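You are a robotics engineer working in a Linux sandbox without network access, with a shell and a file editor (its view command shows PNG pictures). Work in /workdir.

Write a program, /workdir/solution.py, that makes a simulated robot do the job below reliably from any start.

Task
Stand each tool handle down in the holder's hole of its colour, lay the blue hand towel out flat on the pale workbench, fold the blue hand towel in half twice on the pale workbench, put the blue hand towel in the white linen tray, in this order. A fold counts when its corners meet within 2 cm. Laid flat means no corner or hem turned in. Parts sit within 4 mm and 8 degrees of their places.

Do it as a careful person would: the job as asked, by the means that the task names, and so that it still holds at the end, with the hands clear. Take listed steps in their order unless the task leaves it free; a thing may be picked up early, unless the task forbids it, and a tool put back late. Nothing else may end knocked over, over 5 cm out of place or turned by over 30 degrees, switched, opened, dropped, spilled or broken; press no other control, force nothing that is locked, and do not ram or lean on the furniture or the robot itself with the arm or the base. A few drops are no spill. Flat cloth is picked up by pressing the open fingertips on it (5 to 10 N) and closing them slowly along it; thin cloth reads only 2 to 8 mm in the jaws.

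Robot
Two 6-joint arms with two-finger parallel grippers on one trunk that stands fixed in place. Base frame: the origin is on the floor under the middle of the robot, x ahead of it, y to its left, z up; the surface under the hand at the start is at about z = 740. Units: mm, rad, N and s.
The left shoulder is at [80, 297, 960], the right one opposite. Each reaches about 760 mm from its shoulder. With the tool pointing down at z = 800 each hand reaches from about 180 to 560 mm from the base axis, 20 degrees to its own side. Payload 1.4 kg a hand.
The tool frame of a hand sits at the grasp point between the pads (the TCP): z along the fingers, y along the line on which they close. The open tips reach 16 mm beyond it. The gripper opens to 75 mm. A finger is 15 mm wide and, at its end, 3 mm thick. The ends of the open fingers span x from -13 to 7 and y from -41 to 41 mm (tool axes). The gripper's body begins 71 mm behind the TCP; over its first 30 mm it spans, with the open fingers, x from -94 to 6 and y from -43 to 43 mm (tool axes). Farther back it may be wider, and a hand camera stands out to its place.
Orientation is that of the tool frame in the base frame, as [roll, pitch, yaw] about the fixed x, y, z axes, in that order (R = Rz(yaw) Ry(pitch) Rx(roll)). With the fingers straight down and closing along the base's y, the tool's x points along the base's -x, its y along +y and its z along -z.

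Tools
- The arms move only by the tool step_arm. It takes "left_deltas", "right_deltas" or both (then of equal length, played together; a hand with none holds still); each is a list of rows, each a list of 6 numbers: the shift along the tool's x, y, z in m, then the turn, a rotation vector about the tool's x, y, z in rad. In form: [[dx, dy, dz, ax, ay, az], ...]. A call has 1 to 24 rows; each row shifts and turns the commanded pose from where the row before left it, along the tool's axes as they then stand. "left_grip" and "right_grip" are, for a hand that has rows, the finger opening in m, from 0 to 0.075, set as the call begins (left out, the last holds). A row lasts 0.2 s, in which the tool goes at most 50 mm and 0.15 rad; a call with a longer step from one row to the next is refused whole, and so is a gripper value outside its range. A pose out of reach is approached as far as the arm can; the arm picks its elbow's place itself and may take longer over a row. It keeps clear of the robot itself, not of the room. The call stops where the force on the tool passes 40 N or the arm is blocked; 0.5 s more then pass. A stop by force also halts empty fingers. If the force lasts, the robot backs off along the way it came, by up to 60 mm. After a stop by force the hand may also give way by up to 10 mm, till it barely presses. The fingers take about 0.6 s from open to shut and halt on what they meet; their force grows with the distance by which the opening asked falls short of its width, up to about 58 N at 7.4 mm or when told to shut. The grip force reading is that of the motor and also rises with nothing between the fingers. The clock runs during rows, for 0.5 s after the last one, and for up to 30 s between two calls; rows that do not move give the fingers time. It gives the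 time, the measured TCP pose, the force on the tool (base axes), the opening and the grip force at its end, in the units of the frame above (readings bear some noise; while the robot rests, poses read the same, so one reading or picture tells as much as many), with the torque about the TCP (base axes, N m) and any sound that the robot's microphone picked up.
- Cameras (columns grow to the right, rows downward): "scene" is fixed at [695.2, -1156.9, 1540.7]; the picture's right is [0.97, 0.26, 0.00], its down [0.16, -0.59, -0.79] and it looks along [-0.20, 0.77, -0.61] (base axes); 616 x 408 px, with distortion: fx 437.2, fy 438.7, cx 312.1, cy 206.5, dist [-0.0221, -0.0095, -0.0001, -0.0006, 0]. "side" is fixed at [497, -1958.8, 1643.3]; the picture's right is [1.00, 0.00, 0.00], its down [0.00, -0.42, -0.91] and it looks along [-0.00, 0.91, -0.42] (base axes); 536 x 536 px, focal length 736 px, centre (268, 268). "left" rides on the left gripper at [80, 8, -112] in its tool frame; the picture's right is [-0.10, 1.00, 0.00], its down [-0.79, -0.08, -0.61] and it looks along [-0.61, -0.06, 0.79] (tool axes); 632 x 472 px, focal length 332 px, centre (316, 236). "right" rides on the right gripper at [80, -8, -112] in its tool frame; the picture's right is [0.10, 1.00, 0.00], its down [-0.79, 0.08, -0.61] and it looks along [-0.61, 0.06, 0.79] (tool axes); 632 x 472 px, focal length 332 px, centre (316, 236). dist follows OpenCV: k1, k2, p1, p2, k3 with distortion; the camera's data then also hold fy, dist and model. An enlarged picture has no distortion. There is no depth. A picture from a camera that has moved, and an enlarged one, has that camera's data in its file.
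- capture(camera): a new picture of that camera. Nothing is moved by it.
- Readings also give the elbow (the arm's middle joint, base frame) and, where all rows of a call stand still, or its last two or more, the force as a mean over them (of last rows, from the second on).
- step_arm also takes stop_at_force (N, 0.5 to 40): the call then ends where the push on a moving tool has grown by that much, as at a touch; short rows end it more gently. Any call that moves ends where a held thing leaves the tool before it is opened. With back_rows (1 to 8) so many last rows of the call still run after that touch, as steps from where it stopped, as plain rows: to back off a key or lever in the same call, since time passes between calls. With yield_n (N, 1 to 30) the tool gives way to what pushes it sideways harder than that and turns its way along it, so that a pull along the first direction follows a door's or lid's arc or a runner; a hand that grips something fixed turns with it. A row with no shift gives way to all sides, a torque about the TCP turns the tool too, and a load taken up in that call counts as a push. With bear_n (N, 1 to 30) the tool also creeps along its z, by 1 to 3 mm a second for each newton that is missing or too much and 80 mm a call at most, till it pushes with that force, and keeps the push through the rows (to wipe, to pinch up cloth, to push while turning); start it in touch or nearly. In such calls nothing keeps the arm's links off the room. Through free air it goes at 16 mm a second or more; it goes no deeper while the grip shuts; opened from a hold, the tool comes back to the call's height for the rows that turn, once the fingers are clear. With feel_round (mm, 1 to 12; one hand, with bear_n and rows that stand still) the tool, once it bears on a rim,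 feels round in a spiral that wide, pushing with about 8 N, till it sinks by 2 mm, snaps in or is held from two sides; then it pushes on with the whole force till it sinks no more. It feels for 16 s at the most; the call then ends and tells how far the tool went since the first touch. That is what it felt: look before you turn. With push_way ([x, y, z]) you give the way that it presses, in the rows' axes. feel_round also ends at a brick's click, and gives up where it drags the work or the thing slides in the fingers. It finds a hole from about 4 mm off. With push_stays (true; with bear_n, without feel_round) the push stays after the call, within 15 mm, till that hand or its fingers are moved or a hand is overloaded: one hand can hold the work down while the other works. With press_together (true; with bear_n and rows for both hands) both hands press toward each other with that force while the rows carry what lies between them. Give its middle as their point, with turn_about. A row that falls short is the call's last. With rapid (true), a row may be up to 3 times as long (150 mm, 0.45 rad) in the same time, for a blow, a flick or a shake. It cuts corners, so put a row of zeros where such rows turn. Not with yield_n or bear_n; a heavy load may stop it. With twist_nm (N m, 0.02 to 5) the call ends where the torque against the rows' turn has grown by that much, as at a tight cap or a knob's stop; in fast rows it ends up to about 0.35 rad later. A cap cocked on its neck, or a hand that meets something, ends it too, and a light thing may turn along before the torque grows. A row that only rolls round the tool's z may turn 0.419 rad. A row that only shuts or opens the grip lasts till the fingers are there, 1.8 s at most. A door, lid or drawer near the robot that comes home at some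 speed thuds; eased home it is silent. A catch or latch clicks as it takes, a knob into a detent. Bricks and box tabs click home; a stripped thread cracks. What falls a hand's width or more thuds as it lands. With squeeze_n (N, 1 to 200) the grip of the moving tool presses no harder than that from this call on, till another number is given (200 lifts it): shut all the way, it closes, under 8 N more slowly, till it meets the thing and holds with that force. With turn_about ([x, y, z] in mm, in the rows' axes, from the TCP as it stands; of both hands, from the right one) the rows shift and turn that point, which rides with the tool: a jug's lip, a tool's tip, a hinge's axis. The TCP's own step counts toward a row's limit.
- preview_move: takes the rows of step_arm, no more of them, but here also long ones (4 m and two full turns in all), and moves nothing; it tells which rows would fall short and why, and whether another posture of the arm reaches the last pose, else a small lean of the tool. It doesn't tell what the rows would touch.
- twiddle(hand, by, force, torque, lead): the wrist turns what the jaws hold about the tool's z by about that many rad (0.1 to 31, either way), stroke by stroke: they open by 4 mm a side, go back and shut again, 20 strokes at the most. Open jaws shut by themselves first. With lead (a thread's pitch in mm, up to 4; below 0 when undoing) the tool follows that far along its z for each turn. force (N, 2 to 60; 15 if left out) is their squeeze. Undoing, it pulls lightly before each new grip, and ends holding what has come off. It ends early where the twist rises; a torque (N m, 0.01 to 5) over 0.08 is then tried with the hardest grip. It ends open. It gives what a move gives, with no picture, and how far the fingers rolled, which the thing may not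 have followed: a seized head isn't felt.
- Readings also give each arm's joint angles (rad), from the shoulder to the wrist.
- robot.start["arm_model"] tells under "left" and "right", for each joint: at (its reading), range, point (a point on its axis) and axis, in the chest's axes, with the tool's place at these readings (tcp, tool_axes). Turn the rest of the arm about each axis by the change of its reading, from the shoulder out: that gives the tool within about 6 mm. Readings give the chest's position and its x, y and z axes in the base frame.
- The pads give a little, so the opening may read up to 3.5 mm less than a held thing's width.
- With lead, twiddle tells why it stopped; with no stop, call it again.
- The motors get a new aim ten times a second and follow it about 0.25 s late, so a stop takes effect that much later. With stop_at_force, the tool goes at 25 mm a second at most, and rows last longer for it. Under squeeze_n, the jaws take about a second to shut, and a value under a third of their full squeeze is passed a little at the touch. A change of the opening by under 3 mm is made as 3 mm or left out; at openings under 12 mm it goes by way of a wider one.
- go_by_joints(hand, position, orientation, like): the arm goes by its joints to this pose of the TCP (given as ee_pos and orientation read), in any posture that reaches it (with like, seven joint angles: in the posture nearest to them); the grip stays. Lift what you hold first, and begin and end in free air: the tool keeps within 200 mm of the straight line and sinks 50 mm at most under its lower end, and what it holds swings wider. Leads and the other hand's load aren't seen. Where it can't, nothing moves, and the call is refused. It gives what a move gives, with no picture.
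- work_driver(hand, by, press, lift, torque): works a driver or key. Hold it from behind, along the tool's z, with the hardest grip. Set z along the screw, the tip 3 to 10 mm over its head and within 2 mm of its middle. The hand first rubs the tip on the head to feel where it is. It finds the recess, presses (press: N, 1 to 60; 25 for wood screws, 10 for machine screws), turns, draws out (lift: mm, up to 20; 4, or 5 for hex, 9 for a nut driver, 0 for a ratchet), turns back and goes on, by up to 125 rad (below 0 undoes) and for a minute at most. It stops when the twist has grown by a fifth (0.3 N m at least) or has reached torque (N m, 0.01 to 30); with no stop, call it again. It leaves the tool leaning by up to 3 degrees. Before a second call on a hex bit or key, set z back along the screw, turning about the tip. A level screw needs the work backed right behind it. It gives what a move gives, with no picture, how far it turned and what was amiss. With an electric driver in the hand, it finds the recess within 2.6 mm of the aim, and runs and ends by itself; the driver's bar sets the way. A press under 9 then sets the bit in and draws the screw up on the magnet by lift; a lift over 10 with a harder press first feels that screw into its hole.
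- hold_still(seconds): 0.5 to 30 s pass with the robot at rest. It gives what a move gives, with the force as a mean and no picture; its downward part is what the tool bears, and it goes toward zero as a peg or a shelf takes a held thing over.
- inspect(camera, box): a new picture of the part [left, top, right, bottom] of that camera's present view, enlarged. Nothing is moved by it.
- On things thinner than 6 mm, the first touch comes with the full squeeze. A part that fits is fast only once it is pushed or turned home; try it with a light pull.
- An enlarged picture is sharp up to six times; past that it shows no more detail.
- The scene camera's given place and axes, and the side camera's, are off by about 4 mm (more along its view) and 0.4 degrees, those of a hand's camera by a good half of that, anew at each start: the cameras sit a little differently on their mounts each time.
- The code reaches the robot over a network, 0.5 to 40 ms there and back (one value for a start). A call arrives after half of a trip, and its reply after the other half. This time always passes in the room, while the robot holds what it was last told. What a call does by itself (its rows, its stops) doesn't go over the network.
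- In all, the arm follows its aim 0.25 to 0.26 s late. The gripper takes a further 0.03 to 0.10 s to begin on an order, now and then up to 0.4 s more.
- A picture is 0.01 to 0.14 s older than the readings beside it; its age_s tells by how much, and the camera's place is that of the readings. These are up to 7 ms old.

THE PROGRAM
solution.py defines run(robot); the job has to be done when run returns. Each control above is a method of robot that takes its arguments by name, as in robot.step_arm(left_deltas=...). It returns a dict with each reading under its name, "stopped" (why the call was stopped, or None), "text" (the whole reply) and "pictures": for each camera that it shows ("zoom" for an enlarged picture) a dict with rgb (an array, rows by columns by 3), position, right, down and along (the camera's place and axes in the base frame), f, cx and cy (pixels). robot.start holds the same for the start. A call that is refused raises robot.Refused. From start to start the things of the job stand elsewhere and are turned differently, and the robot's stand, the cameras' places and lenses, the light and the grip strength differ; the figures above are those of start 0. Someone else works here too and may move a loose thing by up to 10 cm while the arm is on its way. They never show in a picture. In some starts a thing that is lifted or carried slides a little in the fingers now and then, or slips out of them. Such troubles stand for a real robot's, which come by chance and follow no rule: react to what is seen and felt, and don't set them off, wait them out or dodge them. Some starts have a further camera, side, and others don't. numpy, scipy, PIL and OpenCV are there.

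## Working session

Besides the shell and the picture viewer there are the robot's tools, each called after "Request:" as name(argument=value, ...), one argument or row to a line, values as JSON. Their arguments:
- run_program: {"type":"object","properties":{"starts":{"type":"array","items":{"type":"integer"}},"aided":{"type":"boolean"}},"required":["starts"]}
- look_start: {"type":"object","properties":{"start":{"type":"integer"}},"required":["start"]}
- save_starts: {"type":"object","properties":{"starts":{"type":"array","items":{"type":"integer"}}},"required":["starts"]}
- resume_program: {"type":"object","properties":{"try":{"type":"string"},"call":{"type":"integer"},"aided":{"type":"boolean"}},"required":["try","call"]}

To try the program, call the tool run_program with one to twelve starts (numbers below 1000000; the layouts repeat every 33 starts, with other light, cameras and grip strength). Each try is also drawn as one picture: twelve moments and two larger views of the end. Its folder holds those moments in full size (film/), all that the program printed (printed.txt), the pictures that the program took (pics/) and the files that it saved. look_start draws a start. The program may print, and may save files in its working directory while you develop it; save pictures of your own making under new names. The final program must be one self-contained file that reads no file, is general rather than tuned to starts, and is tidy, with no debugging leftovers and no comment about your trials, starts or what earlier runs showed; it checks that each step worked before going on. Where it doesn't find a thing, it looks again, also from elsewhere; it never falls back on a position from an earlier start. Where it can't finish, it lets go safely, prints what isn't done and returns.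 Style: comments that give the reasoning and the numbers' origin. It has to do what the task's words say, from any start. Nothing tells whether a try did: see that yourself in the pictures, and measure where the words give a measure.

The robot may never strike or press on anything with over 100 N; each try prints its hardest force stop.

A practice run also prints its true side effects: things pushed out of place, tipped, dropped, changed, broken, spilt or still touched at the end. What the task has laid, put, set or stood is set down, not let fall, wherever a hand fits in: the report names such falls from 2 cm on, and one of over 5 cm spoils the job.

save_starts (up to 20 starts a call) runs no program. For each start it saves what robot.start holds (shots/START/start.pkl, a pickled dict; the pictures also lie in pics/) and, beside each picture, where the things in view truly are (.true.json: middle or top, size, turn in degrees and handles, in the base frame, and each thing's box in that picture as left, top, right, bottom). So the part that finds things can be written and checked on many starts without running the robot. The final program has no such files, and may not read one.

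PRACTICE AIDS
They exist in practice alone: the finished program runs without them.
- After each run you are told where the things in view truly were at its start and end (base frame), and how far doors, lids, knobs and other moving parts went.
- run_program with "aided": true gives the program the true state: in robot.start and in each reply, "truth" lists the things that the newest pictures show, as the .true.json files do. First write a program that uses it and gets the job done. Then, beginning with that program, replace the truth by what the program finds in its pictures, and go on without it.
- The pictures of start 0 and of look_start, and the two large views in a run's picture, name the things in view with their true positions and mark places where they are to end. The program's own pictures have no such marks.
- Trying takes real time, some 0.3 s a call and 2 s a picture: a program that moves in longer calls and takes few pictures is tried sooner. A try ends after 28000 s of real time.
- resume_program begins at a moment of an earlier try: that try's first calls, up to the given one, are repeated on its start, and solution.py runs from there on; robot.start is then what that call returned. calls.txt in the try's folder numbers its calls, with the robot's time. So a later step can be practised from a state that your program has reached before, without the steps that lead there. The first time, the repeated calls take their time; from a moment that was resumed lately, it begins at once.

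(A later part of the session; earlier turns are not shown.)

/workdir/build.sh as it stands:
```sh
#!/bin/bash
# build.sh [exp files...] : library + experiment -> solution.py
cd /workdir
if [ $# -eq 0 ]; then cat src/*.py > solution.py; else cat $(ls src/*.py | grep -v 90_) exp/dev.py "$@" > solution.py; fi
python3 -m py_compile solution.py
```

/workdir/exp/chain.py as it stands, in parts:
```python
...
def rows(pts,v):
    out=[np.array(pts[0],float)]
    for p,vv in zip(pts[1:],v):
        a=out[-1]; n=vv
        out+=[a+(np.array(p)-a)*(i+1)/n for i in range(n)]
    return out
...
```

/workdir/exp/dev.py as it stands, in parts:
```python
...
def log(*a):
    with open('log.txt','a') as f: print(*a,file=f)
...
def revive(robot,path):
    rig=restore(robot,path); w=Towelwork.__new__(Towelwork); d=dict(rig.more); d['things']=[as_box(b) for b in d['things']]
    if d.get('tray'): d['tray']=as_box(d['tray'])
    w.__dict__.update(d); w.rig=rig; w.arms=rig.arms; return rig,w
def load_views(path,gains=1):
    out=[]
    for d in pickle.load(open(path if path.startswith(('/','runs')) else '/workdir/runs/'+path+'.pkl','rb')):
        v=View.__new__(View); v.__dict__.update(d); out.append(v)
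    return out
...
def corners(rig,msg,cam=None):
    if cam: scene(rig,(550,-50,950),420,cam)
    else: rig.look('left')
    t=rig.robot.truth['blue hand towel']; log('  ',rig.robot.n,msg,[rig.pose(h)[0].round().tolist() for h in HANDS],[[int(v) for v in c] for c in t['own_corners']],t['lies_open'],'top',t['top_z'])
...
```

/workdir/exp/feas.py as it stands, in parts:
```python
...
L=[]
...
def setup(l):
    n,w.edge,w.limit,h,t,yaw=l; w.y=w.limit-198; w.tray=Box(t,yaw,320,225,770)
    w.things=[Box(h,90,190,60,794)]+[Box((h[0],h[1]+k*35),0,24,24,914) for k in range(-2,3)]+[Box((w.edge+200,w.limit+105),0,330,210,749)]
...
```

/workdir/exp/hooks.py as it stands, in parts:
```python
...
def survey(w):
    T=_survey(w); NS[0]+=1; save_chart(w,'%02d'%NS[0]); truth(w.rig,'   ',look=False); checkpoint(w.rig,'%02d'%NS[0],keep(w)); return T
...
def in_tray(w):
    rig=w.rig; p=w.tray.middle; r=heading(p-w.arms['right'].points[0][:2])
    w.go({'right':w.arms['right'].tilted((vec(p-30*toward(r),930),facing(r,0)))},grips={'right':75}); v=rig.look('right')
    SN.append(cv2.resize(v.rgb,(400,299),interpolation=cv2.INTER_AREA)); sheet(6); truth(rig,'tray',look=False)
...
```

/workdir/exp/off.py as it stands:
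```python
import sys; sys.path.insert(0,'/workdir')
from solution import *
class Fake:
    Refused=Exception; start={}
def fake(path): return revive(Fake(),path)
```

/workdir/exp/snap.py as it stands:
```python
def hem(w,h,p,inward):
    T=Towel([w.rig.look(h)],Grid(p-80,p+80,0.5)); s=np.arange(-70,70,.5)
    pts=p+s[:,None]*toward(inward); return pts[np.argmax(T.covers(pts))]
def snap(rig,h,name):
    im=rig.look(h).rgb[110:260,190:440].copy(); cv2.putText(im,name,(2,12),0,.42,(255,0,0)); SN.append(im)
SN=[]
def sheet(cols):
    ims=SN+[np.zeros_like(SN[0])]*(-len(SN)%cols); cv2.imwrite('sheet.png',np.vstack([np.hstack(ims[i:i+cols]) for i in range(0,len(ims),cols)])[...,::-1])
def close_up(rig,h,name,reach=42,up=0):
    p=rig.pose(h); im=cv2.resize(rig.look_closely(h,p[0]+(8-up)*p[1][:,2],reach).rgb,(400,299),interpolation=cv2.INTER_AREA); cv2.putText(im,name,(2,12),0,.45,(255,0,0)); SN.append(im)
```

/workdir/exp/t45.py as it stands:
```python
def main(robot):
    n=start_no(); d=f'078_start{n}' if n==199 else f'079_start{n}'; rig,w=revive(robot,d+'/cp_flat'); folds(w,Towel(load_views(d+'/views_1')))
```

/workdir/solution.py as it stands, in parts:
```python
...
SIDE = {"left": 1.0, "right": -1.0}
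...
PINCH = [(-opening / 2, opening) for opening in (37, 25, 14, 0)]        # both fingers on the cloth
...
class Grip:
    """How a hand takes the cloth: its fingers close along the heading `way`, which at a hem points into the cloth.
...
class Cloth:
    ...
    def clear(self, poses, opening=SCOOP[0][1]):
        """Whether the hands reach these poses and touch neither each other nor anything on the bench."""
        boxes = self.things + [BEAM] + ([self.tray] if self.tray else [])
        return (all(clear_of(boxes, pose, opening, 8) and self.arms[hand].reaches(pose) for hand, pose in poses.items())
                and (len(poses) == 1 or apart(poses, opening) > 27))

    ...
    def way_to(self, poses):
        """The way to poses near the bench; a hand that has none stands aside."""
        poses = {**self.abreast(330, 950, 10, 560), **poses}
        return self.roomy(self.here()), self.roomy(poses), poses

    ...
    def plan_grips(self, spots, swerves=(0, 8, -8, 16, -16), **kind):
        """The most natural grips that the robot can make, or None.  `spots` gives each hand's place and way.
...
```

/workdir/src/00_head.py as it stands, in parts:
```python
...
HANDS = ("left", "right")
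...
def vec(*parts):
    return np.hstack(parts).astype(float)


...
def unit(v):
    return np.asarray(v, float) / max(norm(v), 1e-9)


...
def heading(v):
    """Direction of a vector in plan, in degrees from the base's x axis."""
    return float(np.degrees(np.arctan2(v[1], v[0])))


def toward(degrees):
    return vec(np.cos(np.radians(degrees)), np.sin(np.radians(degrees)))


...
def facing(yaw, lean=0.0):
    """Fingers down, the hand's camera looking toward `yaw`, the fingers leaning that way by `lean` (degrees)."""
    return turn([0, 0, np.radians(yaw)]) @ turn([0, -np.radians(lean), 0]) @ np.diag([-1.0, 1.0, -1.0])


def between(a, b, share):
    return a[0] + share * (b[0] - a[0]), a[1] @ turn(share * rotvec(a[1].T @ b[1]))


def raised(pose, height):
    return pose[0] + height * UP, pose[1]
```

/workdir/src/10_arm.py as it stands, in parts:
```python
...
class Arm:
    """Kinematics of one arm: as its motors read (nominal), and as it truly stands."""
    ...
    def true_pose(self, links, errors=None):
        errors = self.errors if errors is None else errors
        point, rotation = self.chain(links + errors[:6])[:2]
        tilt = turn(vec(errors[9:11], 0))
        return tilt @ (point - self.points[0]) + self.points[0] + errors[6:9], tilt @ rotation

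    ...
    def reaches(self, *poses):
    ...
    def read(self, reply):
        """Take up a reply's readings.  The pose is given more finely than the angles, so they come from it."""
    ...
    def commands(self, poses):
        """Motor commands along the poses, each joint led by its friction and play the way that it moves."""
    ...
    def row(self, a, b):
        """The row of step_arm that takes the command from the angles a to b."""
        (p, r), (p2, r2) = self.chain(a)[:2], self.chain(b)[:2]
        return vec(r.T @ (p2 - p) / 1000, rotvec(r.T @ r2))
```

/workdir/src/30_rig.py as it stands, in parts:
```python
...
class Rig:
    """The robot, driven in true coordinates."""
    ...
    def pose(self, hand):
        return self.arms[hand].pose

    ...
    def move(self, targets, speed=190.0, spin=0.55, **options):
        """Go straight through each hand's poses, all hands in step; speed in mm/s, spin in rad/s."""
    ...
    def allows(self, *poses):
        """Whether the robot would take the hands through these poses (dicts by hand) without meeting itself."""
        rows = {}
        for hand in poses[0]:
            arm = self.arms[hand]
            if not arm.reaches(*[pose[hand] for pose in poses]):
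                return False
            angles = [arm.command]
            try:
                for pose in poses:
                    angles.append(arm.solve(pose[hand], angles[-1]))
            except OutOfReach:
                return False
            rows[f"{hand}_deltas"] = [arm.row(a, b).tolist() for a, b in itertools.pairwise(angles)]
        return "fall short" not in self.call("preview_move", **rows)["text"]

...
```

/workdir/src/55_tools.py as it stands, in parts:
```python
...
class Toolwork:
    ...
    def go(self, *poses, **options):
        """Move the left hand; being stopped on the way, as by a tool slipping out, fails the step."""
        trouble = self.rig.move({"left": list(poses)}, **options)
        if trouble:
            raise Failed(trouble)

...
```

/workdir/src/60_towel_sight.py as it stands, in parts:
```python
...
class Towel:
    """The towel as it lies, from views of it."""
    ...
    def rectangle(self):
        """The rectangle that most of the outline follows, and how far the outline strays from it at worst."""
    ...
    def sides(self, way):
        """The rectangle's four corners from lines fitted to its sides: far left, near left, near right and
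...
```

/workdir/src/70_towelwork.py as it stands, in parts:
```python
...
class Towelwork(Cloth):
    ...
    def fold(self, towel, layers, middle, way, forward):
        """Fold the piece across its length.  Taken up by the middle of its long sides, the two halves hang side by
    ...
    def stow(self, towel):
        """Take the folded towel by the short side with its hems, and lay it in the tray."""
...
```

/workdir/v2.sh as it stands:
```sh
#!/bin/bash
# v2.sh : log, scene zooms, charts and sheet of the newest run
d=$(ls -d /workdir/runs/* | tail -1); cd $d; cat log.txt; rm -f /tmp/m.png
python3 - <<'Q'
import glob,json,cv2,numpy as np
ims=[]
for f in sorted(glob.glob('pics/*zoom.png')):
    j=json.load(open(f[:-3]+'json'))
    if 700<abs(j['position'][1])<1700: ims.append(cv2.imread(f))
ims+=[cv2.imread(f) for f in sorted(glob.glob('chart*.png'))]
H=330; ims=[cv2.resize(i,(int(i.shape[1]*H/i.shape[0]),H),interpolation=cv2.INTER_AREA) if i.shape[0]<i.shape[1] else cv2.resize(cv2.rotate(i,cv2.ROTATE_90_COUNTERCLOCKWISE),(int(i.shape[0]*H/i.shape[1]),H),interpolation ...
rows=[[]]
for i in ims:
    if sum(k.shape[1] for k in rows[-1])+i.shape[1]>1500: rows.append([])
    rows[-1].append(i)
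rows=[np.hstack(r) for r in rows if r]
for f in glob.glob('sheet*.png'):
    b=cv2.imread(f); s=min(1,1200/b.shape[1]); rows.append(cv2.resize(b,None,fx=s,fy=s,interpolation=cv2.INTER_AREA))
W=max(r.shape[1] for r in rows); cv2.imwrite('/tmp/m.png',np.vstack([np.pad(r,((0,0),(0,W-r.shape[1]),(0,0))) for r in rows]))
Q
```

```bash
cd /workdir && cat src/55_tools.py; cat exp/feas.py exp/feas3.py
```

```text
# ---------------------------------------------------------------- standing the tools in the holder

# A lying tool is taken with the fingers leaning toward its butt.  It then stands upright when they lean by
# 90 degrees less that, which keeps the camera over the rest.  More lean, or a hold farther from the butt,
# would bring the fingers' slanting backs onto the rest's second rail.
PICK_LEAN, HOLD_AT = 28.0, 60.0
BITE = 10.5                     # the TCP over the tool's axis: the fingertips then reach 8 mm under it
HOLE_DEPTH = 36.0
OVER_TOOLS = HOLDER_TOP + 150   # the TCP passes over standing tools at this height
LOOKOUTS = [(340, 300, -90, -20), (470, 300, -90, -5), (300, 400, 0, 0), (500, 380, 0, 30), (520, 160, 0, 30),
            (330, 130, 0, 0), (250, 300, 0, -10), (450, 0, -20, 25)]      # x, y, yaw, lean


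class Toolwork:
    """The left hand stands the tools in their holes, while the right hand's camera watches from the side."""

    def __init__(self, rig, views):
        self.rig, self.arm = rig, rig.arms["left"]
        self.views = list(views)        # the newest last
        self.holes = {}
        self.notches = {}               # where each tool lay on the rest
        self.standing = set()

    def look(self):
        self.views.append(self.rig.look("left"))
        return self.views[-1]

    def go(self, *poses, **options):
        """Move the left hand; being stopped on the way, as by a tool slipping out, fails the step."""
        trouble = self.rig.move({"left": list(poses)}, **options)
        if trouble:
            raise Failed(trouble)

    def rise(self):
        point, rotation = self.arm.pose
        self.go(self.arm.eased((vec(point[:2], max(point[2], OVER_TOOLS)), rotation)))

    def look_round(self):
        for x, y, yaw, lean in LOOKOUTS:
            self.go(self.arm.eased((vec(x, y, OVER_TOOLS + 15), facing(yaw, lean))), grips={"left": 75})
            yield self.look()

    # The holder

    def find_holes(self, views):
        """Each hole is where the views agree.  Filled or hidden holes keep their place in the row."""
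        found = {colour: [] for colour in COLOURS}
        for view in views:
            for colour in set(COLOURS) - self.standing:
                found[colour] += [ring for ring in [find_ring(view, colour)] if ring is not None]
        found = {colour: np.median(rings, axis=0) for colour, rings in found.items() if rings}
        if self.holes and found:
            old, new = np.array([self.holes[colour] for colour in found]), np.array(list(found.values()))
            spin = turn([0, 0, np.arctan2(cross(old - old[0], new - new[0]).sum(), ((old - old[0]) * (new - new[0])).sum())])
            found = {colour: new.mean(axis=0) + spin[:2, :2] @ (hole - old.mean(axis=0)) for colour, hole in self.holes.items()}
        if len(found) == len(COLOURS) and abs(np.ptp(self.along_row(found)) - 4 * HOLE_PITCH) < 8:
            self.holes = found
            return True
        return False

    @staticmethod
    def along_row(holes):
        points = np.array(list(holes.values()))
        return points @ fit_line(points)[1]

    def holder(self):
        """The holder and what stands in it, as things to keep clear of."""
        middle, way, _ = fit_line(np.array(list(self.holes.values())))
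        return [Box(middle, heading(way), 190, 60, HOLDER_TOP)] + [
            Box(self.holes[colour], 0, 24, 24, HOLDER_TOP + 120) for colour in self.standing]

    def watch(self):
        """From here the right camera looks along the row at 25 degrees, so that no tool hides another."""
        place = self.holder()[0].middle - 450 * toward(65)
        self.rig.move({"right": (vec(place, 960), facing(65, 40))})

    # Picking a tool up

    def glimpses(self, colour):
        """Where a tool may lie: by the pictures at hand, newest first, and then by new ones."""
        for view in itertools.chain(self.views[:-22:-1], self.look_round()):
            yield from handles(view, colour)[:1]

    def find_tool(self, colour):
        """Bring the camera over the tool and return its butt and neck."""
        tried = []
        for handle in self.glimpses(colour):
            if any(norm(handle.middle - middle) < 25 for middle in tried):
                continue
            tried.append(handle.middle)
            for _ in range(3):
                middle, yaw = handle.middle, heading(handle.way)
                poses = [(middle + vec(20 * toward(way), height), facing(way, lean)) for height in (58, 100, 190)
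                         for way in sorted((yaw, yaw + 180), key=lambda way: abs(wrap(way + 60))) for lean in (-PICK_LEAN, -10, 10)]
                poses = [pose for pose in poses if self.arm.reaches(pose) and clear_of(self.holder() + [BEAM], pose, 75, 8)]
                if not poses:
                    break
                self.go_over(poses[0], 75)
                near = [seen for seen in handles(self.look(), colour) if norm(seen.middle - middle) < 130]
                if not near:
                    break
                handle = near[0]
                if handle.whole:
                    return self.fix_height(colour, handle)[::self.right_way(colour, handle)]
            self.rise()
        raise Failed("it is nowhere to be seen")

    def right_way(self, colour, handle):
        """1 if the views of this handle agree on which end is its butt, -1 if they say it is the other.
        In the gripper's shadow the ferrule is hard to make out, so earlier views have their say."""
        vote = handle.sure
        for view in self.views[-2:-22:-1]:
            if abs(vote) > 0.3:
                break
            vote += sum(other.sure * (other.way @ handle.way) for other in handles(view, colour)
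                        if other.whole and norm(other.middle - handle.middle) < 15)
        return 1 if vote >= 0 else -1

    def fix_height(self, colour, handle):
        """A handle that seems as long as it is lies as high as on the rest; any other takes a second view."""
        if abs(handle.length - HANDLE_LENGTH) < 2.5:
            return handle.ends
        point, rotation = self.arm.pose
        aside = 45 * rotation[:, 1] * np.sign((point[:2] - self.holder()[0].middle) @ rotation[:2, 1])
        self.go((point + aside + 30 * UP, rotation))
        ends = handle.eye + (handle.ends - handle.eye) * HANDLE_LENGTH / handle.length
        for other in handles(self.look(), colour)[:1]:
            if other.whole and norm(other.ends[0] - handle.ends[0]) < 25:
                ends = (ends + [meeting((handle.eye, other.eye), pair) for pair in zip(handle.ends, other.ends)]) / 2
        ends[:, 2] = np.maximum(ends[:, 2], BENCH + HANDLE_RADIUS)
        return ends

    def go_over(self, pose, opening):
        """Go to a pose the straight way if that is clear of the holder and its tools, else over them."""
        now = self.arm.pose
        if all(clear_of(self.holder(), between(now, pose, share), opening, 6) for share in np.linspace(0.1, 0.9, 9)):
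            self.go(pose, grips={"left": opening})
        else:
            above = [self.arm.eased((vec(point[:2], OVER_TOOLS), rotation)) for point, rotation in (now, pose)]
            self.go(*above, pose, grips={"left": opening})

    def grasp(self, ends, lean, flip=0):
        """The pose that holds a lying tool; flipped, the camera is on the side of its tip."""
        way = unit(ends[1] - ends[0])
        rotation = facing(heading(way) + flip, lean + np.degrees(np.arcsin(way[2])) * (-1 if flip else 1))
        return ends[0] + HOLD_AT * way + (BITE if lean < 0 else BITE - 2) * UP, rotation

    def take(self, pose):
        self.go_over(raised(pose, 25), 26)
        self.rig.settle({"left": raised(pose, 25)}, 2.5)
        self.go(pose, speed=50)
        self.rig.settle({"left": pose})
        self.rig.still(["left"], 4, grips={"left": 0})
        if not 8 < self.arm.opening < 16:
            raise Failed(f"the fingers closed to {self.arm.opening:.0f} mm")

    def pick_up(self, colour):
        """Take the tool so that it can be stood upright.  Returns its butt in the tool frame."""
        for _ in range(2):
            ends = self.find_tool(colour)
            self.notches.setdefault(colour, ends)
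            boxes = self.holder() + [BEAM]
            pose = self.grasp(ends, -PICK_LEAN)
            if self.arm.reaches(pose) and clear_of(boxes, pose, 26):
                self.take(pose)
                point, rotation = self.arm.pose
                return rotation.T @ (ends[0] - point) * [1, 0, 1]       # the fingers centre it
            # A tool that has fallen awkwardly goes back into its notch first.
            for lean, flip in itertools.product((0, 15, -15), (0, 180)):
                pose, back = self.grasp(ends, lean, flip), self.grasp(self.notches[colour], lean, flip)
                if self.arm.reaches(pose, back) and clear_of(boxes, pose, 26, 0):
                    self.take(pose)
                    self.go(raised(pose, 70), speed=100)
                    self.go(raised(back, 60), raised(back, 15))
                    self.rig.settle({"left": raised(back, 15)})
                    self.go(back, speed=50)
                    self.rig.still(["left"], 3, grips={"left": 26})
                    self.go(raised(back, 50))
                    self.look()
                    break
            else:
                break
        raise Failed("it lies where the hand can't take it")

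    # Putting it into its hole

    def sight(self, colour, butt):
        """Compare the held handle with its ring in both hand cameras.  Each tells how far they are apart across
        its view, whatever the error in its own pose.  Returns the hole, the butt and the handle's slant."""
        hole = self.holes[colour]
        # Faint first guesses from the arm's readings stand in for a view that fails.
        ways, holes, offsets, slants = list(0.1 * np.eye(2)), list(0.1 * hole), list(0.1 * (butt[:2] - hole)), [0, 0]
        feet = []
        for view in (self.look(), self.rig.look_closely("right", vec(hole, HOLDER_TOP + 20), 55)):
            ring = find_ring(view, colour, hole)
            seen = None if ring is None else upright_handle(view, colour, ring, HOLDER_TOP + 8)
            if seen is not None:
                for column, value in zip((ways, holes, offsets, slants, feet), (seen[0], seen[0] @ ring) + seen[1:]):
                    column.append(value)
        if not feet:
            return None
        hole, offset, slant = np.linalg.lstsq(ways, np.column_stack([holes, offsets, slants]), rcond=None)[0].T
        return hole, vec(hole + offset, feet[0]), slant

    def insert(self, colour, held):
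        """Stand the held tool in its hole; `held` is its butt in the tool frame."""
        rig, rotation = self.rig, facing(0, 90 - PICK_LEAN)

        def butt():
            return self.arm.pose[0] + self.arm.pose[1] @ held

        def over(place, height):
            return vec(place, HOLDER_TOP + height) - rotation @ held, rotation

        hole = self.holes[colour]
        midway = vec(hole[0] - 150, (hole[1] + self.arm.pose[0][1]) / 2, 890), facing(-60, 0)
        self.go(raised(self.arm.pose, 35), midway, over(hole - (60, 0), 45), over(hole, 32))
        for attempt in range(10):
            self.go(over(hole, 18), speed=60)
            seen = self.sight(colour, butt())
            if seen is None:
                # The holder may have been moved: look at it from farther back, and come again.
                self.go(over(hole - (90, 0), 50))
                if self.arm.opening < 8 or not self.find_holes([self.look()]):
                    raise Failed("the tool or its hole is out of sight")
                hole = self.holes[colour]
                self.go(over(hole - (60, 0), 45), over(hole, 32))
                continue
            hole, foot, slant = seen
            held = self.arm.pose[1].T @ (foot - self.arm.pose[0])
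            if norm(slant) > 0.08 and attempt < 6:      # it has turned in the fingers by more than the hole allows
                rotation = turn(np.arctan(vec(slant[1], -slant[0], 0))) @ rotation
                continue
            # The wrist is soft: a butt that lands on the rim slides away from the robot, so aim a little short.
            aim = hole - ((1.2, 2.5, 0.0)[attempt % 3], 0)
            self.go(over(aim, 6), speed=50)
            rig.settle({"left": over(aim, 6)}, 1.0)
            self.go(over(aim, -9), speed=30)
            if butt()[2] < HOLDER_TOP - 4:
                break
        else:
            raise Failed("it would not go into its hole")
        # Go down till the camera is just over the lying tools; the tool slides the last few millimetres.
        room = hand_points(over(hole, 0), 13)[:, 2].min() - (ON_REST + HANDLE_RADIUS + 6)
        self.go(over(hole, -np.clip(room, 12, HOLE_DEPTH - 3)), speed=45)
        rig.still(["left"], 3, grips={"left": 24})
        point = self.arm.pose[0]
        self.go(*[(point + shift, rotation) for shift in ((0, 0, 14), (-30, 0, 28), (-70, 0, 55))])

    def stands(self, colour):
        """Seen by the right camera: the handle comes straight up out of its hole."""
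        hole = self.holes[colour]
        view = self.rig.look_closely("right", vec(hole, HOLDER_TOP + 20), 55)
        seen = upright_handle(view, colour, hole, HOLDER_TOP + 8)
        return seen is not None and abs(seen[1]) < 10 and abs(seen[2]) < 0.14 and seen[3] < HOLDER_TOP + 13

    def let_go(self, colour):
        """After a failed step: a tool still in the hand is laid back into its notch, and the hand goes up."""
        self.go(self.arm.eased(raised(self.arm.pose, 45)))
        if 8 < self.arm.opening < 16 and colour in self.notches:
            back = self.grasp(self.notches[colour], -PICK_LEAN)
            self.go((vec(back[0][:2], 890), facing(-60, 0)), raised(back, 30), raised(back, 2))
            self.rig.still(["left"], 3, grips={"left": 26})
        self.rise()
        self.views.clear()

    def run(self):
        """Returns the colours of the tools that don't stand in their holes."""
        if not (self.find_holes(self.views) or self.find_holes(self.look_round())):
            return list(COLOURS)
        self.watch()
        # From the far end of the row, so that the right camera's view of the next hole stays free.
        for colour in sorted(COLOURS, key=lambda colour: -self.holes[colour][1]):
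            for _ in range(4):
                try:
                    self.insert(colour, self.pick_up(colour))
                except Failed as failure:
                    print(f"the {colour} tool: {failure}")
                    self.let_go(colour)
                if self.stands(colour):
                    self.standing.add(colour)
                    break
        self.rise()
        return [colour for colour in COLOURS if not self.stands(colour)]
exec(open('/workdir/exp/off.py').read()); rig,w=fake('079_start335/cp_flat')
import json,glob
for a in w.arms.values(): a.errors=a.errors*0
L=[]
for n in range(33):
    th={t['name']:t for t in json.load(open(glob.glob(f'/workdir/shots/{n}/pics/*scene*.true.json')[0]))['things']}
    h=th['clay tool holder']; t=th['kit tray']; b=th['pale workbench']
    L.append((n,b['top'][0]-345,th['tool board']['centre'][1]-105,h['centre'][:2],t['top'][:2],t['yaw']+90))
def setup(l):
    n,w.edge,w.limit,h,t,yaw=l; w.y=w.limit-198; w.tray=Box(t,yaw,320,225,770)
    w.things=[Box(h,90,190,60,794)]+[Box((h[0],h[1]+k*35),0,24,24,914) for k in range(-2,3)]+[Box((w.edge+200,w.limit+105),0,330,210,749)]
if __name__=='__main__':
    for l in L: setup(l); print(l[0],l[1],l[2],l[3],'tray gap',round(w.limit-w.tray.corners()[:,1].max()),end=' | ')
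    a=w.arms['left']; print(np.degrees(a.limits))
    for h in HANDS:
      for p in ((440,90),(500,-80),(300,0),(560,0)):
        print(h,p,[y for y in range(-180,180,5) if w.arms[h].reaches((vec(p[0],p[1]*S[h],760),facing(y,8)))!=w.arms[h].reaches((vec(p[0],p[1]*S[h],760),facing(y-5,8)))],round(heading(vec(p[0],p[1]*S[h])-w.arms[h].points[0][:2])))
__name__='x'; exec(open('/workdir/exp/feas.py').read())
import sys
BODY=Box((0,0),90,900,352,915)
Q0=vec(0.4,0.4,1.6,1.0,1.57,0.2)
def ok(h,pose):
    try: return w.arms[h].solve(pose,Q0,margin=0.10)[2]>0.6
    except OutOfReach: return False
def adapt(h,p,psi,pitch,lean):
    radial=heading(p-w.arms[h].points[0]); yaw=psi-90*S[h]; y2=radial+np.clip(wrap(yaw-radial),-106,106); sw=abs(wrap(y2-yaw))
    R=pitched(psi,pitch)@facing(y2,lean)
    for t in range(0,61,6):
        pose=p,pitched(radial,t)@R
        if ok(h,pose): return pose,round(sw),t
    return None,99,99
def pair(c,z,psi,width,pitch,lean,op):
    r={h:adapt(h,vec(c+S[h]*width/2*toward(psi+90),z),psi,pitch,lean) for h in HANDS}
    if any(v[0] is None for v in r.values()): return 'ik'
    P={h:v[0] for h,v in r.items()}
    if not all(clear_of(w.things+[w.tray],p,op,10) for p in P.values()): return 'things'
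    if not all(clear_of([BODY],p,op,0) and p[0][0]>235 for p in P.values()): return 'body'
    if apart(P,op)<30: return 'apart'
    return max(v[1] for v in r.values()),max(v[2] for v in r.values())
def trial(C,psi,sgn):
    way=sgn*toward(psi); k=Box(C,psi,236,296,0).corners()
    if k[:,0].min()<w.edge+10 or k[:,1].max()>w.limit-10 or w.tray.distance(k).min()<10: return None
    c=pair(C,760,psi-90*np.sign(psi),205,0,14,37)
    if isinstance(c,str): return None
    a=pair(C-117*way,775,psi,262,sgn*10,6,37)
    if isinstance(a,str): return None
    b=pair(C+140*way,985,psi,262,sgn*15,6,0)
    if isinstance(b,str): return None
    return 3*(c[0]+c[1])+sum(a)+.6*sum(b),c,a,b
for li in map(int,sys.argv[1:]):
    setup(L[li]); print('layout',li,w.edge,w.limit)
    for psi in (-70,-55,45,55,70,85):
        for sgn in (1,-1):
            res=[(r,cx,dy) for dy in range(170,280,20) for cx in range(390,471,20) for r in [trial(vec(cx,w.limit-dy),psi,sgn)] if r]
            print('  ',psi,sgn,len(res),min(res) if res else '',flush=True)
```

```bash
cd /workdir && ./build.sh exp/snap.py exp/hooks.py exp/t45.py && cat > exp/feas4.py <<'E'
__name__='x'; exec(open('/workdir/exp/feas.py').read())
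import sys
w.allowed=lambda poses: all(p[0][0]>240 for p in poses.values())
for l in L: setup(l); print(l[0],int(l[1]),int(l[2]),'gap',round(w.limit-w.tray.corners()[:,1].max()),end=' | ')
print()
def fold2(C,psi):
    a=toward(psi); g=w.plan_grips({'left':(C+101*a,psi-90),'right':(C-101*a,psi-90)},swerves=(0,8,-8),stages=PINCH,layers=2)
    if not g: return ' . '
    return ' %d%d'%(abs(g['left'].yaw+90)/8,abs(g['right'].yaw-90)/8)
for li in map(int,sys.argv[1:]):
    setup(L[li]); print('layout',li,w.edge,w.limit)
    for dy in (180,210,240,270):
        print(dy,end=': ')
        for psi in (45,55,65):
            print(psi,''.join(fold2(vec(cx,w.limit-dy),psi) for cx in range(390,491,20)),end=' | ')
        print(flush=True)
E
time python3 exp/feas4.py 5 1 0
```

```text
0 237 135 gap 416 | 1 187 185 gap 569 | 2 187 135 gap 443 | 3 187 185 gap 446 | 4 187 185 gap 536 | 5 187 185 gap 439 | 6 187 185 gap 591 | 7 187 235 gap 470 | 8 187 135 gap 562 | 9 237 135 gap 488 | 10 187 185 gap 575 | 11 187 235 gap 592 | 12 187 185 gap 457 | 13 187 185 gap 451 | 14 187 185 gap 523 | 15 237 135 gap 472 | 16 187 185 gap 594 | 17 187 185 gap 463 | 18 187 185 gap 537 | 19 187 185 gap 544 | 20 237 135 gap 474 | 21 187 185 gap 540 | 22 187 185 gap 484 | 23 187 185 gap 533 | 24 187 135 gap 533 | 25 187 185 gap 413 | 26 237 135 gap 532 | 27 187 185 gap 539 | 28 187 235 gap 552 | 29 187 185 gap 448 | 30 187 185 gap 503 | 31 187 185 gap 545 | 32 187 185 gap 503 | 
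layout 5 187.0 185.0
180: 45  00 00 00 00 00 00 | 55  00 00 00 00 00 00 | 65  00 00 00 10 00 00 | 
210: 45  00 00 00 00 00 00 | 55  00 00 00 00 00 00 | 65  00 00 00 00 00 00 | 
240: 45  00 00 00 00 11 .  | 55  00 00 00 00 00 .  | 65  00 00 00 00 00 00 | 
270: 45  00 00 00 11 .  .  | 55  00 00 00 00 .  .  | 65  00 00 00 00 00 .  | 
layout 1 187.0 185.0
180: 45  00 00 00 00 00 00 | 55  00 00 00 00 00 00 | 65  00 00 00 10 00 00 | 
210: 45  00 00 00 00 00 00 | 55  00 00 00 00 00 00 | 65  00 00 00 00 00 00 | 
240: 45  00 00 00 00 11 .  | 55  00 00 00 00 00 .  | 65  00 00 00 00 00 00 | 
270: 45  00 00 00 11 .  .  | 55  00 00 00 00 .  .  | 65  00 00 00 00 00 .  | 
layout 0 237.0 135.0
180: 45  00 00 00 00 10 11 | 55  00 00 00 00 00 11 | 65  00 00 00 00 00 10 | 
210: 45  00 00 00 10 .  .  | 55  00 00 00 00 11 .  | 65  00 00 00 00 00 .  | 
240: 45  00 00 11 .  .  .  | 55  00 00 00 .  .  .  | 65  00 00 00 00 10 .  | 
270: 45  00 .  .  .  .  .  | 55  00 00 .  .  .  .  | 65  00 00 00 00 .  .  | 
real	0m54.615s
user	0m49.208s
sys	0m0.854s
```

```bash
cd /workdir && cat runs/090_start335/log.txt; tail -5 runs/090_start335/calls.txt | cut -c1-200; cat > /tmp/a.py <<'E'
exec(open('/workdir/exp/off.py').read()); rig,w=fake('090_start335/cp_02')
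T=Towel(load_views('090_start335/views_02'))
print(w.limit,w.edge,w.y,[a.errors[6:9] for a in w.arms.values()])
far_left, near_left, near_right, far_right = T.sides(T.rectangle()[0].yaw)
left, right = (far_left + near_left) / 2, (far_right + near_right) / 2
across=unit(left-right); lying=heading(across)-90
spots={"left": (left - 17 * across, lying), "right": (right + 17 * across, lying)}
print(spots)
for h in HANDS:
    for sw in (0,8,-8):
        out=[]
        for lean in (8, 0, 13, 18, 24, -8, -16, -24):
            g=Grip(*spots[h],sw-90*SIDE[h],lean,stages=PINCH,layers=2); p=g.pose()
            out.append((int(w.arms[h].reaches(p)),int(w.arms[h].reaches(raised(p,75))),int(w.clear({h:p})),int(w.clear({h:raised(p,75)},75))))
        print(h,sw,out)
E
python3 /tmp/a.py
```

```text
   01 123 open 1.0 top 746.0 rect [460.6 -16.6] 0 [471.5 292. ] stray 4 area 138582.0 edges [289, 473, 296, 474]
   123     [[691, 132, 741], [690, -157, 741], [217, -161, 746], [217, 135, 741]] open 1.0 top 746.0 pairs 474 473 spread 557
CHECKPOINT 01 call 123 clock 150.9
  take [(array([460., 115.]), 0, -90.0, 8), (array([ 461., -149.]), 0, 90.0, 8)]
  held [2.1, 1.8]
   139 taken [[671, 133, 741], [673, -158, 741], [235, -164, 746], [234, 135, 741]] open 0.94 top 766.0 pairs 437 438 spread 528
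   02 157 open 0.51 top 755.0 rect [460.9 -26.4] -36 [294.8 235.3] stray 2 area 69803.0 edges [292, 13, 299, 11]
   157     [[275, -27, 743], [512, -197, 741], [508, -208, 746], [266, -33, 741]] open 0.51 top 755.0 pairs 11 13 spread 299
CHECKPOINT 02 call 157 clock 203.3
163 205.2 s preview_move
164 205.3 s preview_move
165 205.3 s preview_move
166 205.5 s preview_move
167 205.5 s preview_move
183.1156108575076 183.0 -14.88438914249241 [array([4.3, 2.1, 1.9]), array([-4.3, -2.1,  5.6])]
{'left': (array([519.7,  55.1]), -35.82547022703415), 'right': (array([ 402., -108.]), -35.82547022703415)}
left 0 [(1, 1, 1, 1), (1, 1, 1, 1), (1, 1, 1, 1), (1, 1, 1, 1), (1, 1, 1, 1), (1, 1, 1, 1), (1, 1, 1, 1), (1, 1, 1, 1)]
left 8 [(1, 1, 1, 1), (1, 1, 1, 1), (1, 1, 1, 1), (1, 1, 1, 1), (1, 1, 1, 1), (1, 1, 1, 1), (1, 1, 1, 1), (1, 1, 1, 1)]
left -8 [(1, 1, 1, 1), (1, 1, 1, 1), (1, 1, 1, 1), (1, 1, 1, 1), (1, 0, 1, 0), (1, 1, 1, 1), (1, 1, 1, 1), (1, 1, 1, 1)]
right 0 [(1, 1, 1, 1), (1, 1, 1, 1), (1, 1, 1, 1), (1, 1, 1, 1), (1, 1, 1, 1), (1, 1, 1, 1), (1, 0, 1, 0), (0, 0, 0, 0)]
right 8 [(1, 1, 1, 1), (1, 1, 1, 1), (1, 1, 1, 1), (1, 1, 1, 1), (1, 1, 1, 1), (1, 1, 1, 1), (1, 0, 1, 0), (0, 0, 0, 0)]
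right -8 [(1, 1, 1, 1), (1, 1, 1, 1), (1, 1, 1, 1), (1, 1, 1, 1), (1, 1, 1, 1), (1, 1, 1, 1), (1, 0, 1, 0), (0, 0, 0, 0)]
```

```bash
cd /workdir && cat >> exp/hooks.py <<'E'
_call=Rig.call
def call(rig,name,**kw):
    r=_call(rig,name,**kw)
    if name=='preview_move' and 'fall short' in r['text']: log('   preview',rig.robot.n,r['text'][:260].replace('\n',' / '))
    return r
Rig.call=call
E
cat > exp/t47.py <<'E'
def main(robot):
    rig,w=revive(robot,'090_start335/cp_02'); T=Towel(load_views('090_start335/views_02'))
    _allows=rig.allows
    def allows(*poses):
        log([{h:(p[h][0].round().tolist(),round(heading(-p[h][1][:,0]))) for h in p} for p in poses]); return _allows(*poses)
    rig.allows=allows
    w.fold(T,2,vec(400,w.y-20),0,False); T=w.survey(); w.stow(T); in_tray(w)
E
./build.sh exp/snap.py exp/hooks.py exp/t47.py
```

```text
(no output)
```

Request:
resume_program(
  try="090_start335",
  call=157,
  aided=true,
)

```text
start 335: the program ran to its end; ended at 205 s after 10 calls; force stops 0; side effects: none; picture: runs/091_start335/film.png
truly, at the start (base frame, mm): clay tool holder middle [512.0, 290.0, 771.0], turned -90.0 degrees; red round brush middle [252.0, 295.0, 767.0], turned 135.0 degrees; blue flat brush middle [297.0, 296.0, 767.0], turned 135.0 degrees; green loop tool middle [342.0, 293.0, 767.0], turned 134.0 degrees; yellow ball tool middle [387.0, 295.0, 767.0], turned 139.0 degrees; black paddle tool middle [432.0, 294.0, 767.0], turned 137.0 degrees; blue hand towel middle [371.0, -108.0, 757.0], its own corners [[438.0, -85.0, 741.0], [466.0, -171.0, 789.0], [339.0, -223.0, 741.0], [176.0, -31.0, 734.0]], 35% lying open; pale workbench top [532.0, -100.0, 740.0], turned -90.0 degrees; kit tray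 top [422.0, -388.0, 744.0], turned -82.0 degrees; tool rest middle [342.0, 324.0, 757.0], turned -90.0 degrees; tool board middle [387.0, 290.0, 744.0], turned -90.0 degrees; white linen tray middle [422.0, -388.0, 755.0], turned -82.0 degrees
truly, at the end (base frame, mm): clay tool holder middle [512.0, 290.0, 771.0], turned -90.0 degrees; red round brush middle [252.0, 295.0, 767.0], turned 135.0 degrees; blue flat brush middle [297.0, 296.0, 767.0], turned 135.0 degrees; green loop tool middle [342.0, 293.0, 767.0], turned 134.0 degrees; yellow ball tool middle [387.0, 295.0, 767.0], turned 139.0 degrees; black paddle tool middle [432.0, 294.0, 767.0], turned 137.0 degrees; blue hand towel middle [457.0, -24.0, 742.0], its own corners [[275.0, -27.0, 743.0], [512.0, -197.0, 741.0], [508.0, -208.0, 746.0], [266.0, -33.0, 741.0]], 51% lying open; pale workbench top [532.0, -100.0, 740.0], turned -90.0 degrees; kit tray top [422.0, -388.0, 744.0], turned -82.0 degrees; tool board middle [387.0, 290.0, 744.0], turned -90.0 degrees; tool rest middle [342.0, 324.0, 757.0], turned -90.0 degrees; white linen tray middle [422.0, -388.0, 755.0], turned -82.0 degrees
EXC Failed("the hands can't get at the towel to fold it") [('main', 1771), ('fold', 1508)]
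```

```bash
cd /workdir && d=$(ls -d runs/* | tail -1); head -8 $d/log.txt
```

```text
[{'left': ([481.0, 125.0, 1003.0], -15), 'right': ([476.0, -185.0, 1002.0], 14)}, {'left': ([513.0, 57.0, 935.0], -107), 'right': ([393.0, -253.0, 935.0], 54)}, {'left': ([513.0, 57.0, 760.0], -126), 'right': ([393.0, -110.0, 760.0], 54)}]
   preview 158 left hand would fall short: row 2 (row 2: joint 4 at its end (1 is at the shoulder); short by 9.0 mm and 0.14 rad; another posture of the arm reaches the last pose)
[{'left': ([481.0, 125.0, 1003.0], -15), 'right': ([476.0, -185.0, 1002.0], 14)}, {'left': ([513.0, 57.0, 935.0], -107), 'right': ([392.0, -253.0, 935.0], 54)}, {'left': ([513.0, 57.0, 760.0], -126), 'right': ([392.0, -111.0, 760.0], 54)}]
   preview 159 left hand would fall short: row 2 (row 2: joint 4 at its end (1 is at the shoulder); short by 9.0 mm and 0.14 rad; another posture of the arm reaches the last pose)
[{'left': ([481.0, 125.0, 1003.0], -15), 'right': ([476.0, -185.0, 1002.0], 14)}, {'left': ([514.0, 58.0, 935.0], -107), 'right': ([393.0, -252.0, 935.0], 54)}, {'left': ([514.0, 58.0, 760.0], -126), 'right': ([393.0, -110.0, 760.0], 54)}]
   preview 160 left hand would fall short: row 2 (row 2: joint 4 at its end (1 is at the shoulder); short by 9.0 mm and 0.14 rad; another posture of the arm reaches the last pose)
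[{'left': ([481.0, 125.0, 1003.0], -15), 'right': ([476.0, -185.0, 1002.0], 14)}, {'left': ([514.0, 58.0, 935.0], -107), 'right': ([392.0, -252.0, 935.0], 54)}, {'left': ([514.0, 58.0, 760.0], -126), 'right': ([392.0, -111.0, 760.0], 54)}]
   preview 161 left hand would fall short: row 2 (row 2: joint 4 at its end (1 is at the shoulder); short by 9.0 mm and 0.14 rad; another posture of the arm reaches the last pose)
```

```bash
cd /workdir && python3 - <<'E'
import re
p='src/30_rig.py'; s=open(p).read()
old=s[s.index("            if not arm.reaches(*[pose[hand] for pose in poses]):"):s.index('            rows[f"{hand}_deltas"] = [arm.row(a, b).tolist() for a, b in itertools.pairwise(angles)]\n        return "fall short"')]
new='''            legs = itertools.pairwise([arm.pose] + [pose[hand] for pose in poses])
            try:
                angles = [arm.command] + arm.commands([between(a, b, k / parts) for a, b in legs for k in range(1, parts + 1)])
            except OutOfReach:
                return False
'''
s=s.replace(old,new).replace('''        rows = {}
        for hand in poses[0]:
            arm = self.arms[hand]
            legs''','''        rows, parts = {}, 24 // len(poses)
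        for hand in poses[0]:
            arm = self.arms[hand]
            legs''')
open(p,'w').write(s)
E
sed -i 's/^    rig.allows=allows$//' exp/t47.py; ./build.sh exp/snap.py exp/hooks.py exp/t47.py
```

```text
(no output)
```

Request:
resume_program(
  try="090_start335",
  call=157,
  aided=true,
)

```text
start 335: the program ran to its end; ended at 205 s after 10 calls; force stops 0; side effects: none; picture: runs/092_start335/film.png
truly, at the start (base frame, mm): clay tool holder middle [512.0, 290.0, 771.0], turned -90.0 degrees; red round brush middle [252.0, 295.0, 767.0], turned 135.0 degrees; blue flat brush middle [297.0, 296.0, 767.0], turned 135.0 degrees; green loop tool middle [342.0, 293.0, 767.0], turned 134.0 degrees; yellow ball tool middle [387.0, 295.0, 767.0], turned 139.0 degrees; black paddle tool middle [432.0, 294.0, 767.0], turned 137.0 degrees; blue hand towel middle [371.0, -108.0, 757.0], its own corners [[438.0, -85.0, 741.0], [466.0, -171.0, 789.0], [339.0, -223.0, 741.0], [176.0, -31.0, 734.0]], 35% lying open; pale workbench top [532.0, -100.0, 740.0], turned -90.0 degrees; kit tray top [422.0, -388.0, 744.0], turned -82.0 degrees; tool rest middle [342.0, 324.0, 757.0], turned -90.0 degrees; tool board middle [387.0, 290.0, 744.0], turned -90.0 degrees; white linen tray middle [422.0, -388.0, 755.0], turned -82.0 degrees
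truly, at the end (base frame, mm): clay tool holder middle [512.0, 290.0, 771.0], turned -90.0 degrees; red round brush middle [252.0, 295.0, 767.0], turned 135.0 degrees; blue flat brush middle [297.0, 296.0, 767.0], turned 135.0 degrees; green loop tool middle [342.0, 293.0, 767.0], turned 134.0 degrees; yellow ball tool middle [387.0, 295.0, 767.0], turned 139.0 degrees; black paddle tool middle [432.0, 294.0, 767.0], turned 137.0 degrees; blue hand towel middle [457.0, -24.0, 742.0], its own corners [[275.0, -27.0, 743.0], [512.0, -197.0, 741.0], [508.0, -208.0, 746.0], [266.0, -33.0, 741.0]], 51% lying open; pale workbench top [532.0, -100.0, 740.0], turned -90.0 degrees; kit tray top [422.0, -388.0, 744.0], turned -82.0 degrees; tool board middle [387.0, 290.0, 744.0], turned -90.0 degrees; tool rest middle [342.0, 324.0, 757.0], turned -90.0 degrees; white linen tray middle [422.0, -388.0, 755.0], turned -82.0 degrees
EXC Failed("the hands can't get at the towel to fold it") [('main', 1768), ('fold', 1505)]
```

```bash
cd /workdir && ./v2.sh
```

```text
   preview 158 left hand would fall short: row 16 (row 16: joint 4 at its end (1 is at the shoulder); short by 10.0 mm and 0.157 rad; another posture of the arm reaches the last pose)
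   preview 159 left hand would fall short: row 16 (row 16: joint 4 at its end (1 is at the shoulder); short by 10.0 mm and 0.157 rad; another posture of the arm reaches the last pose)
   preview 160 left hand would fall short: row 16 (row 16: joint 4 at its end (1 is at the shoulder); short by 10.0 mm and 0.157 rad; another posture of the arm reaches the last pose)
   preview 161 left hand would fall short: row 16 (row 16: joint 4 at its end (1 is at the shoulder); short by 10.0 mm and 0.157 rad; another posture of the arm reaches the last pose)
   preview 162 left hand would fall short: row 16 (row 16: joint 4 at its end (1 is at the shoulder); short by 10.0 mm and 0.157 rad; another posture of the arm reaches the last pose)
   preview 163 left hand would fall short: row 16, 17 (row 16: joint 4 at its end (1 is at the shoulder); short by 8.0 mm and 0.122 rad; another posture of the arm reaches the last pose)
   preview 164 left hand would fall short: row 16 (row 16: joint 4 at its end (1 is at the shoulder); short by 10.0 mm and 0.157 rad; another posture of the arm reaches the last pose)
   preview 165 left hand would fall short: row 16, 17 (row 16: joint 4 at its end (1 is at the shoulder); short by 8.0 mm and 0.122 rad; another posture of the arm reaches the last pose)
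   preview 166 left hand would fall short: row 16, 17 (row 16: joint 4 at its end (1 is at the shoulder); short by 8.0 mm and 0.122 rad; another posture of the arm reaches the last pose)
   preview 167 left hand would fall short: row 16 (row 16: joint 4 at its end (1 is at the shoulder); short by 10.0 mm and 0.157 rad; another posture of the arm reaches the last pose)Traceback (most recent call last):
  File "<stdin>", line 15, in <module>
ValueError: max() iterable argument is empty
```

View /tmp/m.png

```text
The path /tmp/m.png does not exist. Please provide a valid path.
```

```bash
cd /workdir && cat >> /tmp/a.py <<'E'
np.set_printoptions(precision=3)
a=w.arms['left']; print(a.limits.T, a.errors[:6])
g=Grip(*spots['left'],-90,8,stages=PINCH,layers=2); P={'left':g.pose(),'right':Grip(*spots['right'],90,8,stages=PINCH,layers=2).pose()}
P={h:(p-(8,0,0),R) for h,(p,R) in P.items()}
way=w.way_to(P)
legs=itertools.pairwise([a.pose]+[p['left'] for p in way])
cs=a.commands([between(x,y,k/8) for x,y in legs for k in range(1,9)])
for k,c in enumerate(cs): print(k+1,c)
E
python3 /tmp/a.py | tail -27
```

```text
right -8 [(1, 1, 1, 1), (1, 1, 1, 1), (1, 1, 1, 1), (1, 1, 1, 1), (1, 1, 1, 1), (1, 1, 1, 1), (1, 0, 1, 0), (0, 0, 0, 0)]
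[[-2.583 -1.536  0.035 -1.536  0.035 -2.059]
 [ 3.019  2.059  3.054  1.536  3.107  2.059]] [ 0.001  0.004  0.008 -0.029 -0.012  0.03 ]
1 [0.442 0.484 1.177 1.049 1.766 0.132]
2 [0.442 0.484 1.177 1.049 1.766 0.132]
3 [0.442 0.484 1.177 1.049 1.766 0.132]
4 [0.442 0.484 1.177 1.049 1.766 0.132]
5 [0.442 0.484 1.177 1.049 1.766 0.132]
6 [0.442 0.484 1.177 1.049 1.766 0.132]
7 [0.442 0.484 1.177 1.049 1.766 0.132]
8 [0.442 0.484 1.177 1.049 1.766 0.132]
9 [ 0.468  0.514  1.155  1.026  1.7   -0.05 ]
10 [ 0.477  0.546  1.138  1.017  1.641 -0.233]
11 [ 0.485  0.585  1.108  1.043  1.585 -0.416]
12 [ 0.494  0.631  1.064  1.069  1.532 -0.599]
13 [ 0.502  0.684  1.005  1.112  1.485 -0.785]
14 [ 0.511  0.747  0.929  1.172  1.446 -0.972]
15 [ 0.52   0.819  0.831  1.251  1.415 -1.162]
16 [ 0.53   0.907  0.701  1.351  1.396 -1.354]
17 [ 0.53   0.874  0.825  1.258  1.396 -1.396]
18 [ 0.53   0.906  0.9    1.194  1.414 -1.438]
19 [ 0.535  0.921  0.959  1.137  1.417 -1.48 ]
20 [ 0.535  0.943  1.004  1.086  1.42  -1.521]
21 [ 0.538  0.972  1.038  1.039  1.424 -1.563]
22 [ 0.538  1.006  1.062  0.997  1.429 -1.604]
23 [ 0.542  1.045  1.077  0.96   1.435 -1.645]
24 [ 0.542  1.089  1.082  0.926  1.441 -1.686]
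```

```bash
cd /workdir && cat > exp/t48.py <<'E'
def main(robot):
    np.set_printoptions(precision=3)
    rig,w=revive(robot,'090_start335/cp_02'); a=rig.arms['left']
    def st(m): r=rig.robot.last; log(m,'q',a.q,'cmd',a.command,'read',np.array(r['left_joint angles'])[Arm.JOINTS])
    st('start')
    for q in ([0.53,0.907,0.701,1.351,1.396,-1.354],[0.53,0.907,0.701,1.351,1.396,0],[0.53,0.907,0.701,1.2,1.396,-1.354],[0.53,0.907,0.85,1.351,1.396,-1.354],[0.53,0.907,0.85,1.48,1.396,0]):
        log(q,rig.call('preview_move',left_deltas=[a.row(a.command,np.array(q)).tolist()])['text'][:150])
    P=a.true_pose(np.array([0.53,0.907,0.701,1.351,1.396,-1.354]))
    w.go({'right':(vec(393,-253,935),facing(54,8))})
    for s in (.5,.5,.5,1):
        log(rig.move({'left':between(a.pose,P,s)})); st('went')
E
./build.sh exp/snap.py exp/hooks.py exp/t48.py
```

```text
(no output)
```

Request:
resume_program(
  try="090_start335",
  call=157,
  aided=true,
)

```text
start 335: the program ran to its end; ended at 214 s after 11 calls; force stops 0; side effects: none; picture: runs/093_start335/film.png
truly, at the start (base frame, mm): clay tool holder middle [512.0, 290.0, 771.0], turned -90.0 degrees; red round brush middle [252.0, 295.0, 767.0], turned 135.0 degrees; blue flat brush middle [297.0, 296.0, 767.0], turned 135.0 degrees; green loop tool middle [342.0, 293.0, 767.0], turned 134.0 degrees; yellow ball tool middle [387.0, 295.0, 767.0], turned 139.0 degrees; black paddle tool middle [432.0, 294.0, 767.0], turned 137.0 degrees; blue hand towel middle [371.0, -108.0, 757.0], its own corners [[438.0, -85.0, 741.0], [466.0, -171.0, 789.0], [339.0, -223.0, 741.0], [176.0, -31.0, 734.0]], 35% lying open; pale workbench top [532.0, -100.0, 740.0], turned -90.0 degrees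; kit tray top [422.0, -388.0, 744.0], turned -82.0 degrees; tool rest middle [342.0, 324.0, 757.0], turned -90.0 degrees; tool board middle [387.0, 290.0, 744.0], turned -90.0 degrees; white linen tray middle [422.0, -388.0, 755.0], turned -82.0 degrees
truly, at the end (base frame, mm): clay tool holder middle [512.0, 290.0, 771.0], turned -90.0 degrees; red round brush middle [252.0, 295.0, 767.0], turned 135.0 degrees; blue flat brush middle [297.0, 296.0, 767.0], turned 135.0 degrees; green loop tool middle [342.0, 293.0, 767.0], turned 134.0 degrees; yellow ball tool middle [387.0, 295.0, 767.0], turned 139.0 degrees; black paddle tool middle [432.0, 294.0, 767.0], turned 137.0 degrees; blue hand towel middle [457.0, -24.0, 742.0], its own corners [[275.0, -27.0, 743.0], [512.0, -197.0, 741.0], [508.0, -208.0, 746.0], [266.0, -33.0, 741.0]], 51% lying open; pale workbench top [532.0, -100.0, 740.0], turned -90.0 degrees; kit tray top [422.0, -388.0, 744.0], turned -82.0 degrees; white linen tray middle [422.0, -388.0, 755.0], turned -82.0 degrees; tool board middle [387.0, 290.0, 744.0], turned -90.0 degrees; tool rest middle [342.0, 324.0, 757.0], turned -90.0 degrees
```

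```bash
cd /workdir && d=$(ls -d runs/* | tail -1); cat $d/log.txt
```

```text
start q [0.449 0.476 1.172 1.057 1.766 0.139] cmd [0.442 0.484 1.177 1.049 1.766 0.132] read [0.414 0.461 1.19  1.038 1.662 0.106]
   preview 158 left hand would fall short: row 1 (row 1: joint 4 at its end (1 is at the shoulder); short by 10.0 mm and 0.157 rad; no clear posture reaches the last pose from here; it does with the tool turned by [0.105, -0.227, 0.052] rad about the base axes)
[0.53, 0.907, 0.701, 1.351, 1.396, -1.354] left hand would fall short: row 1 (row 1: joint 4 at its end (1 is at the shoulder); short by 10.0 mm and 0.157 rad; no clear posture reaches the last
[0.53, 0.907, 0.701, 1.351, 1.396, 0] every row is in reach
   preview 160 left hand would fall short: row 1 (row 1: joint 4 at its end (1 is at the shoulder); short by 12.0 mm and 0.14 rad; no clear posture reaches the last pose from here; it does with the tool turned by [0.105, -0.227, 0.087] rad about the base axes)
[0.53, 0.907, 0.701, 1.2, 1.396, -1.354] left hand would fall short: row 1 (row 1: joint 4 at its end (1 is at the shoulder); short by 12.0 mm and 0.14 rad; no clear posture reaches the last 
   preview 161 left hand would fall short: row 1 (row 1: joint 4 at its end (1 is at the shoulder); short by 5.0 mm and 0.07 rad; no clear posture reaches the last pose from here; it does with the tool turned by [0.122, -0.227, 0.017] rad about the base axes)
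[0.53, 0.907, 0.85, 1.351, 1.396, -1.354] left hand would fall short: row 1 (row 1: joint 4 at its end (1 is at the shoulder); short by 5.0 mm and 0.07 rad; no clear posture reaches the last p
[0.53, 0.907, 0.85, 1.48, 1.396, 0] every row is in reach
None
went q [ 0.5    0.624  1.046  1.06   1.546 -0.59 ] cmd [ 0.498  0.629  1.06   1.065  1.539 -0.597] read [ 0.473  0.695  0.913  1.176  1.461 -0.618]
None
went q [ 0.517  0.745  0.885  1.173  1.446 -0.974] cmd [ 0.519  0.749  0.902  1.171  1.444 -0.974] read [ 0.501  0.892  0.606  1.386  1.391 -1.   ]
   ! 167 ['left hand out of reach, approached as far as the arm can: row 2 (row 2: joint 4 at its end (1 is at the shoulder); short by 4.0 mm and 0.035 rad)']
out of reach
went q [ 0.525  0.801  0.821  1.223  1.417 -1.134] cmd [ 0.53   0.816  0.806  1.232  1.409 -1.142] read [ 0.513  1.012  0.41   1.51   1.375 -1.161]
   ! 168 ['left hand out of reach, approached as far as the arm can: row 2 (row 2: joint 4 at its end (1 is at the shoulder); short by 5.0 mm and 0.07 rad)']
out of reach
went q [ 0.525  0.811  0.819  1.243  1.406 -1.212] cmd [ 0.531  0.826  0.804  1.252  1.399 -1.219] read [ 0.513  1.038  0.377  1.546  1.372 -1.237]
```

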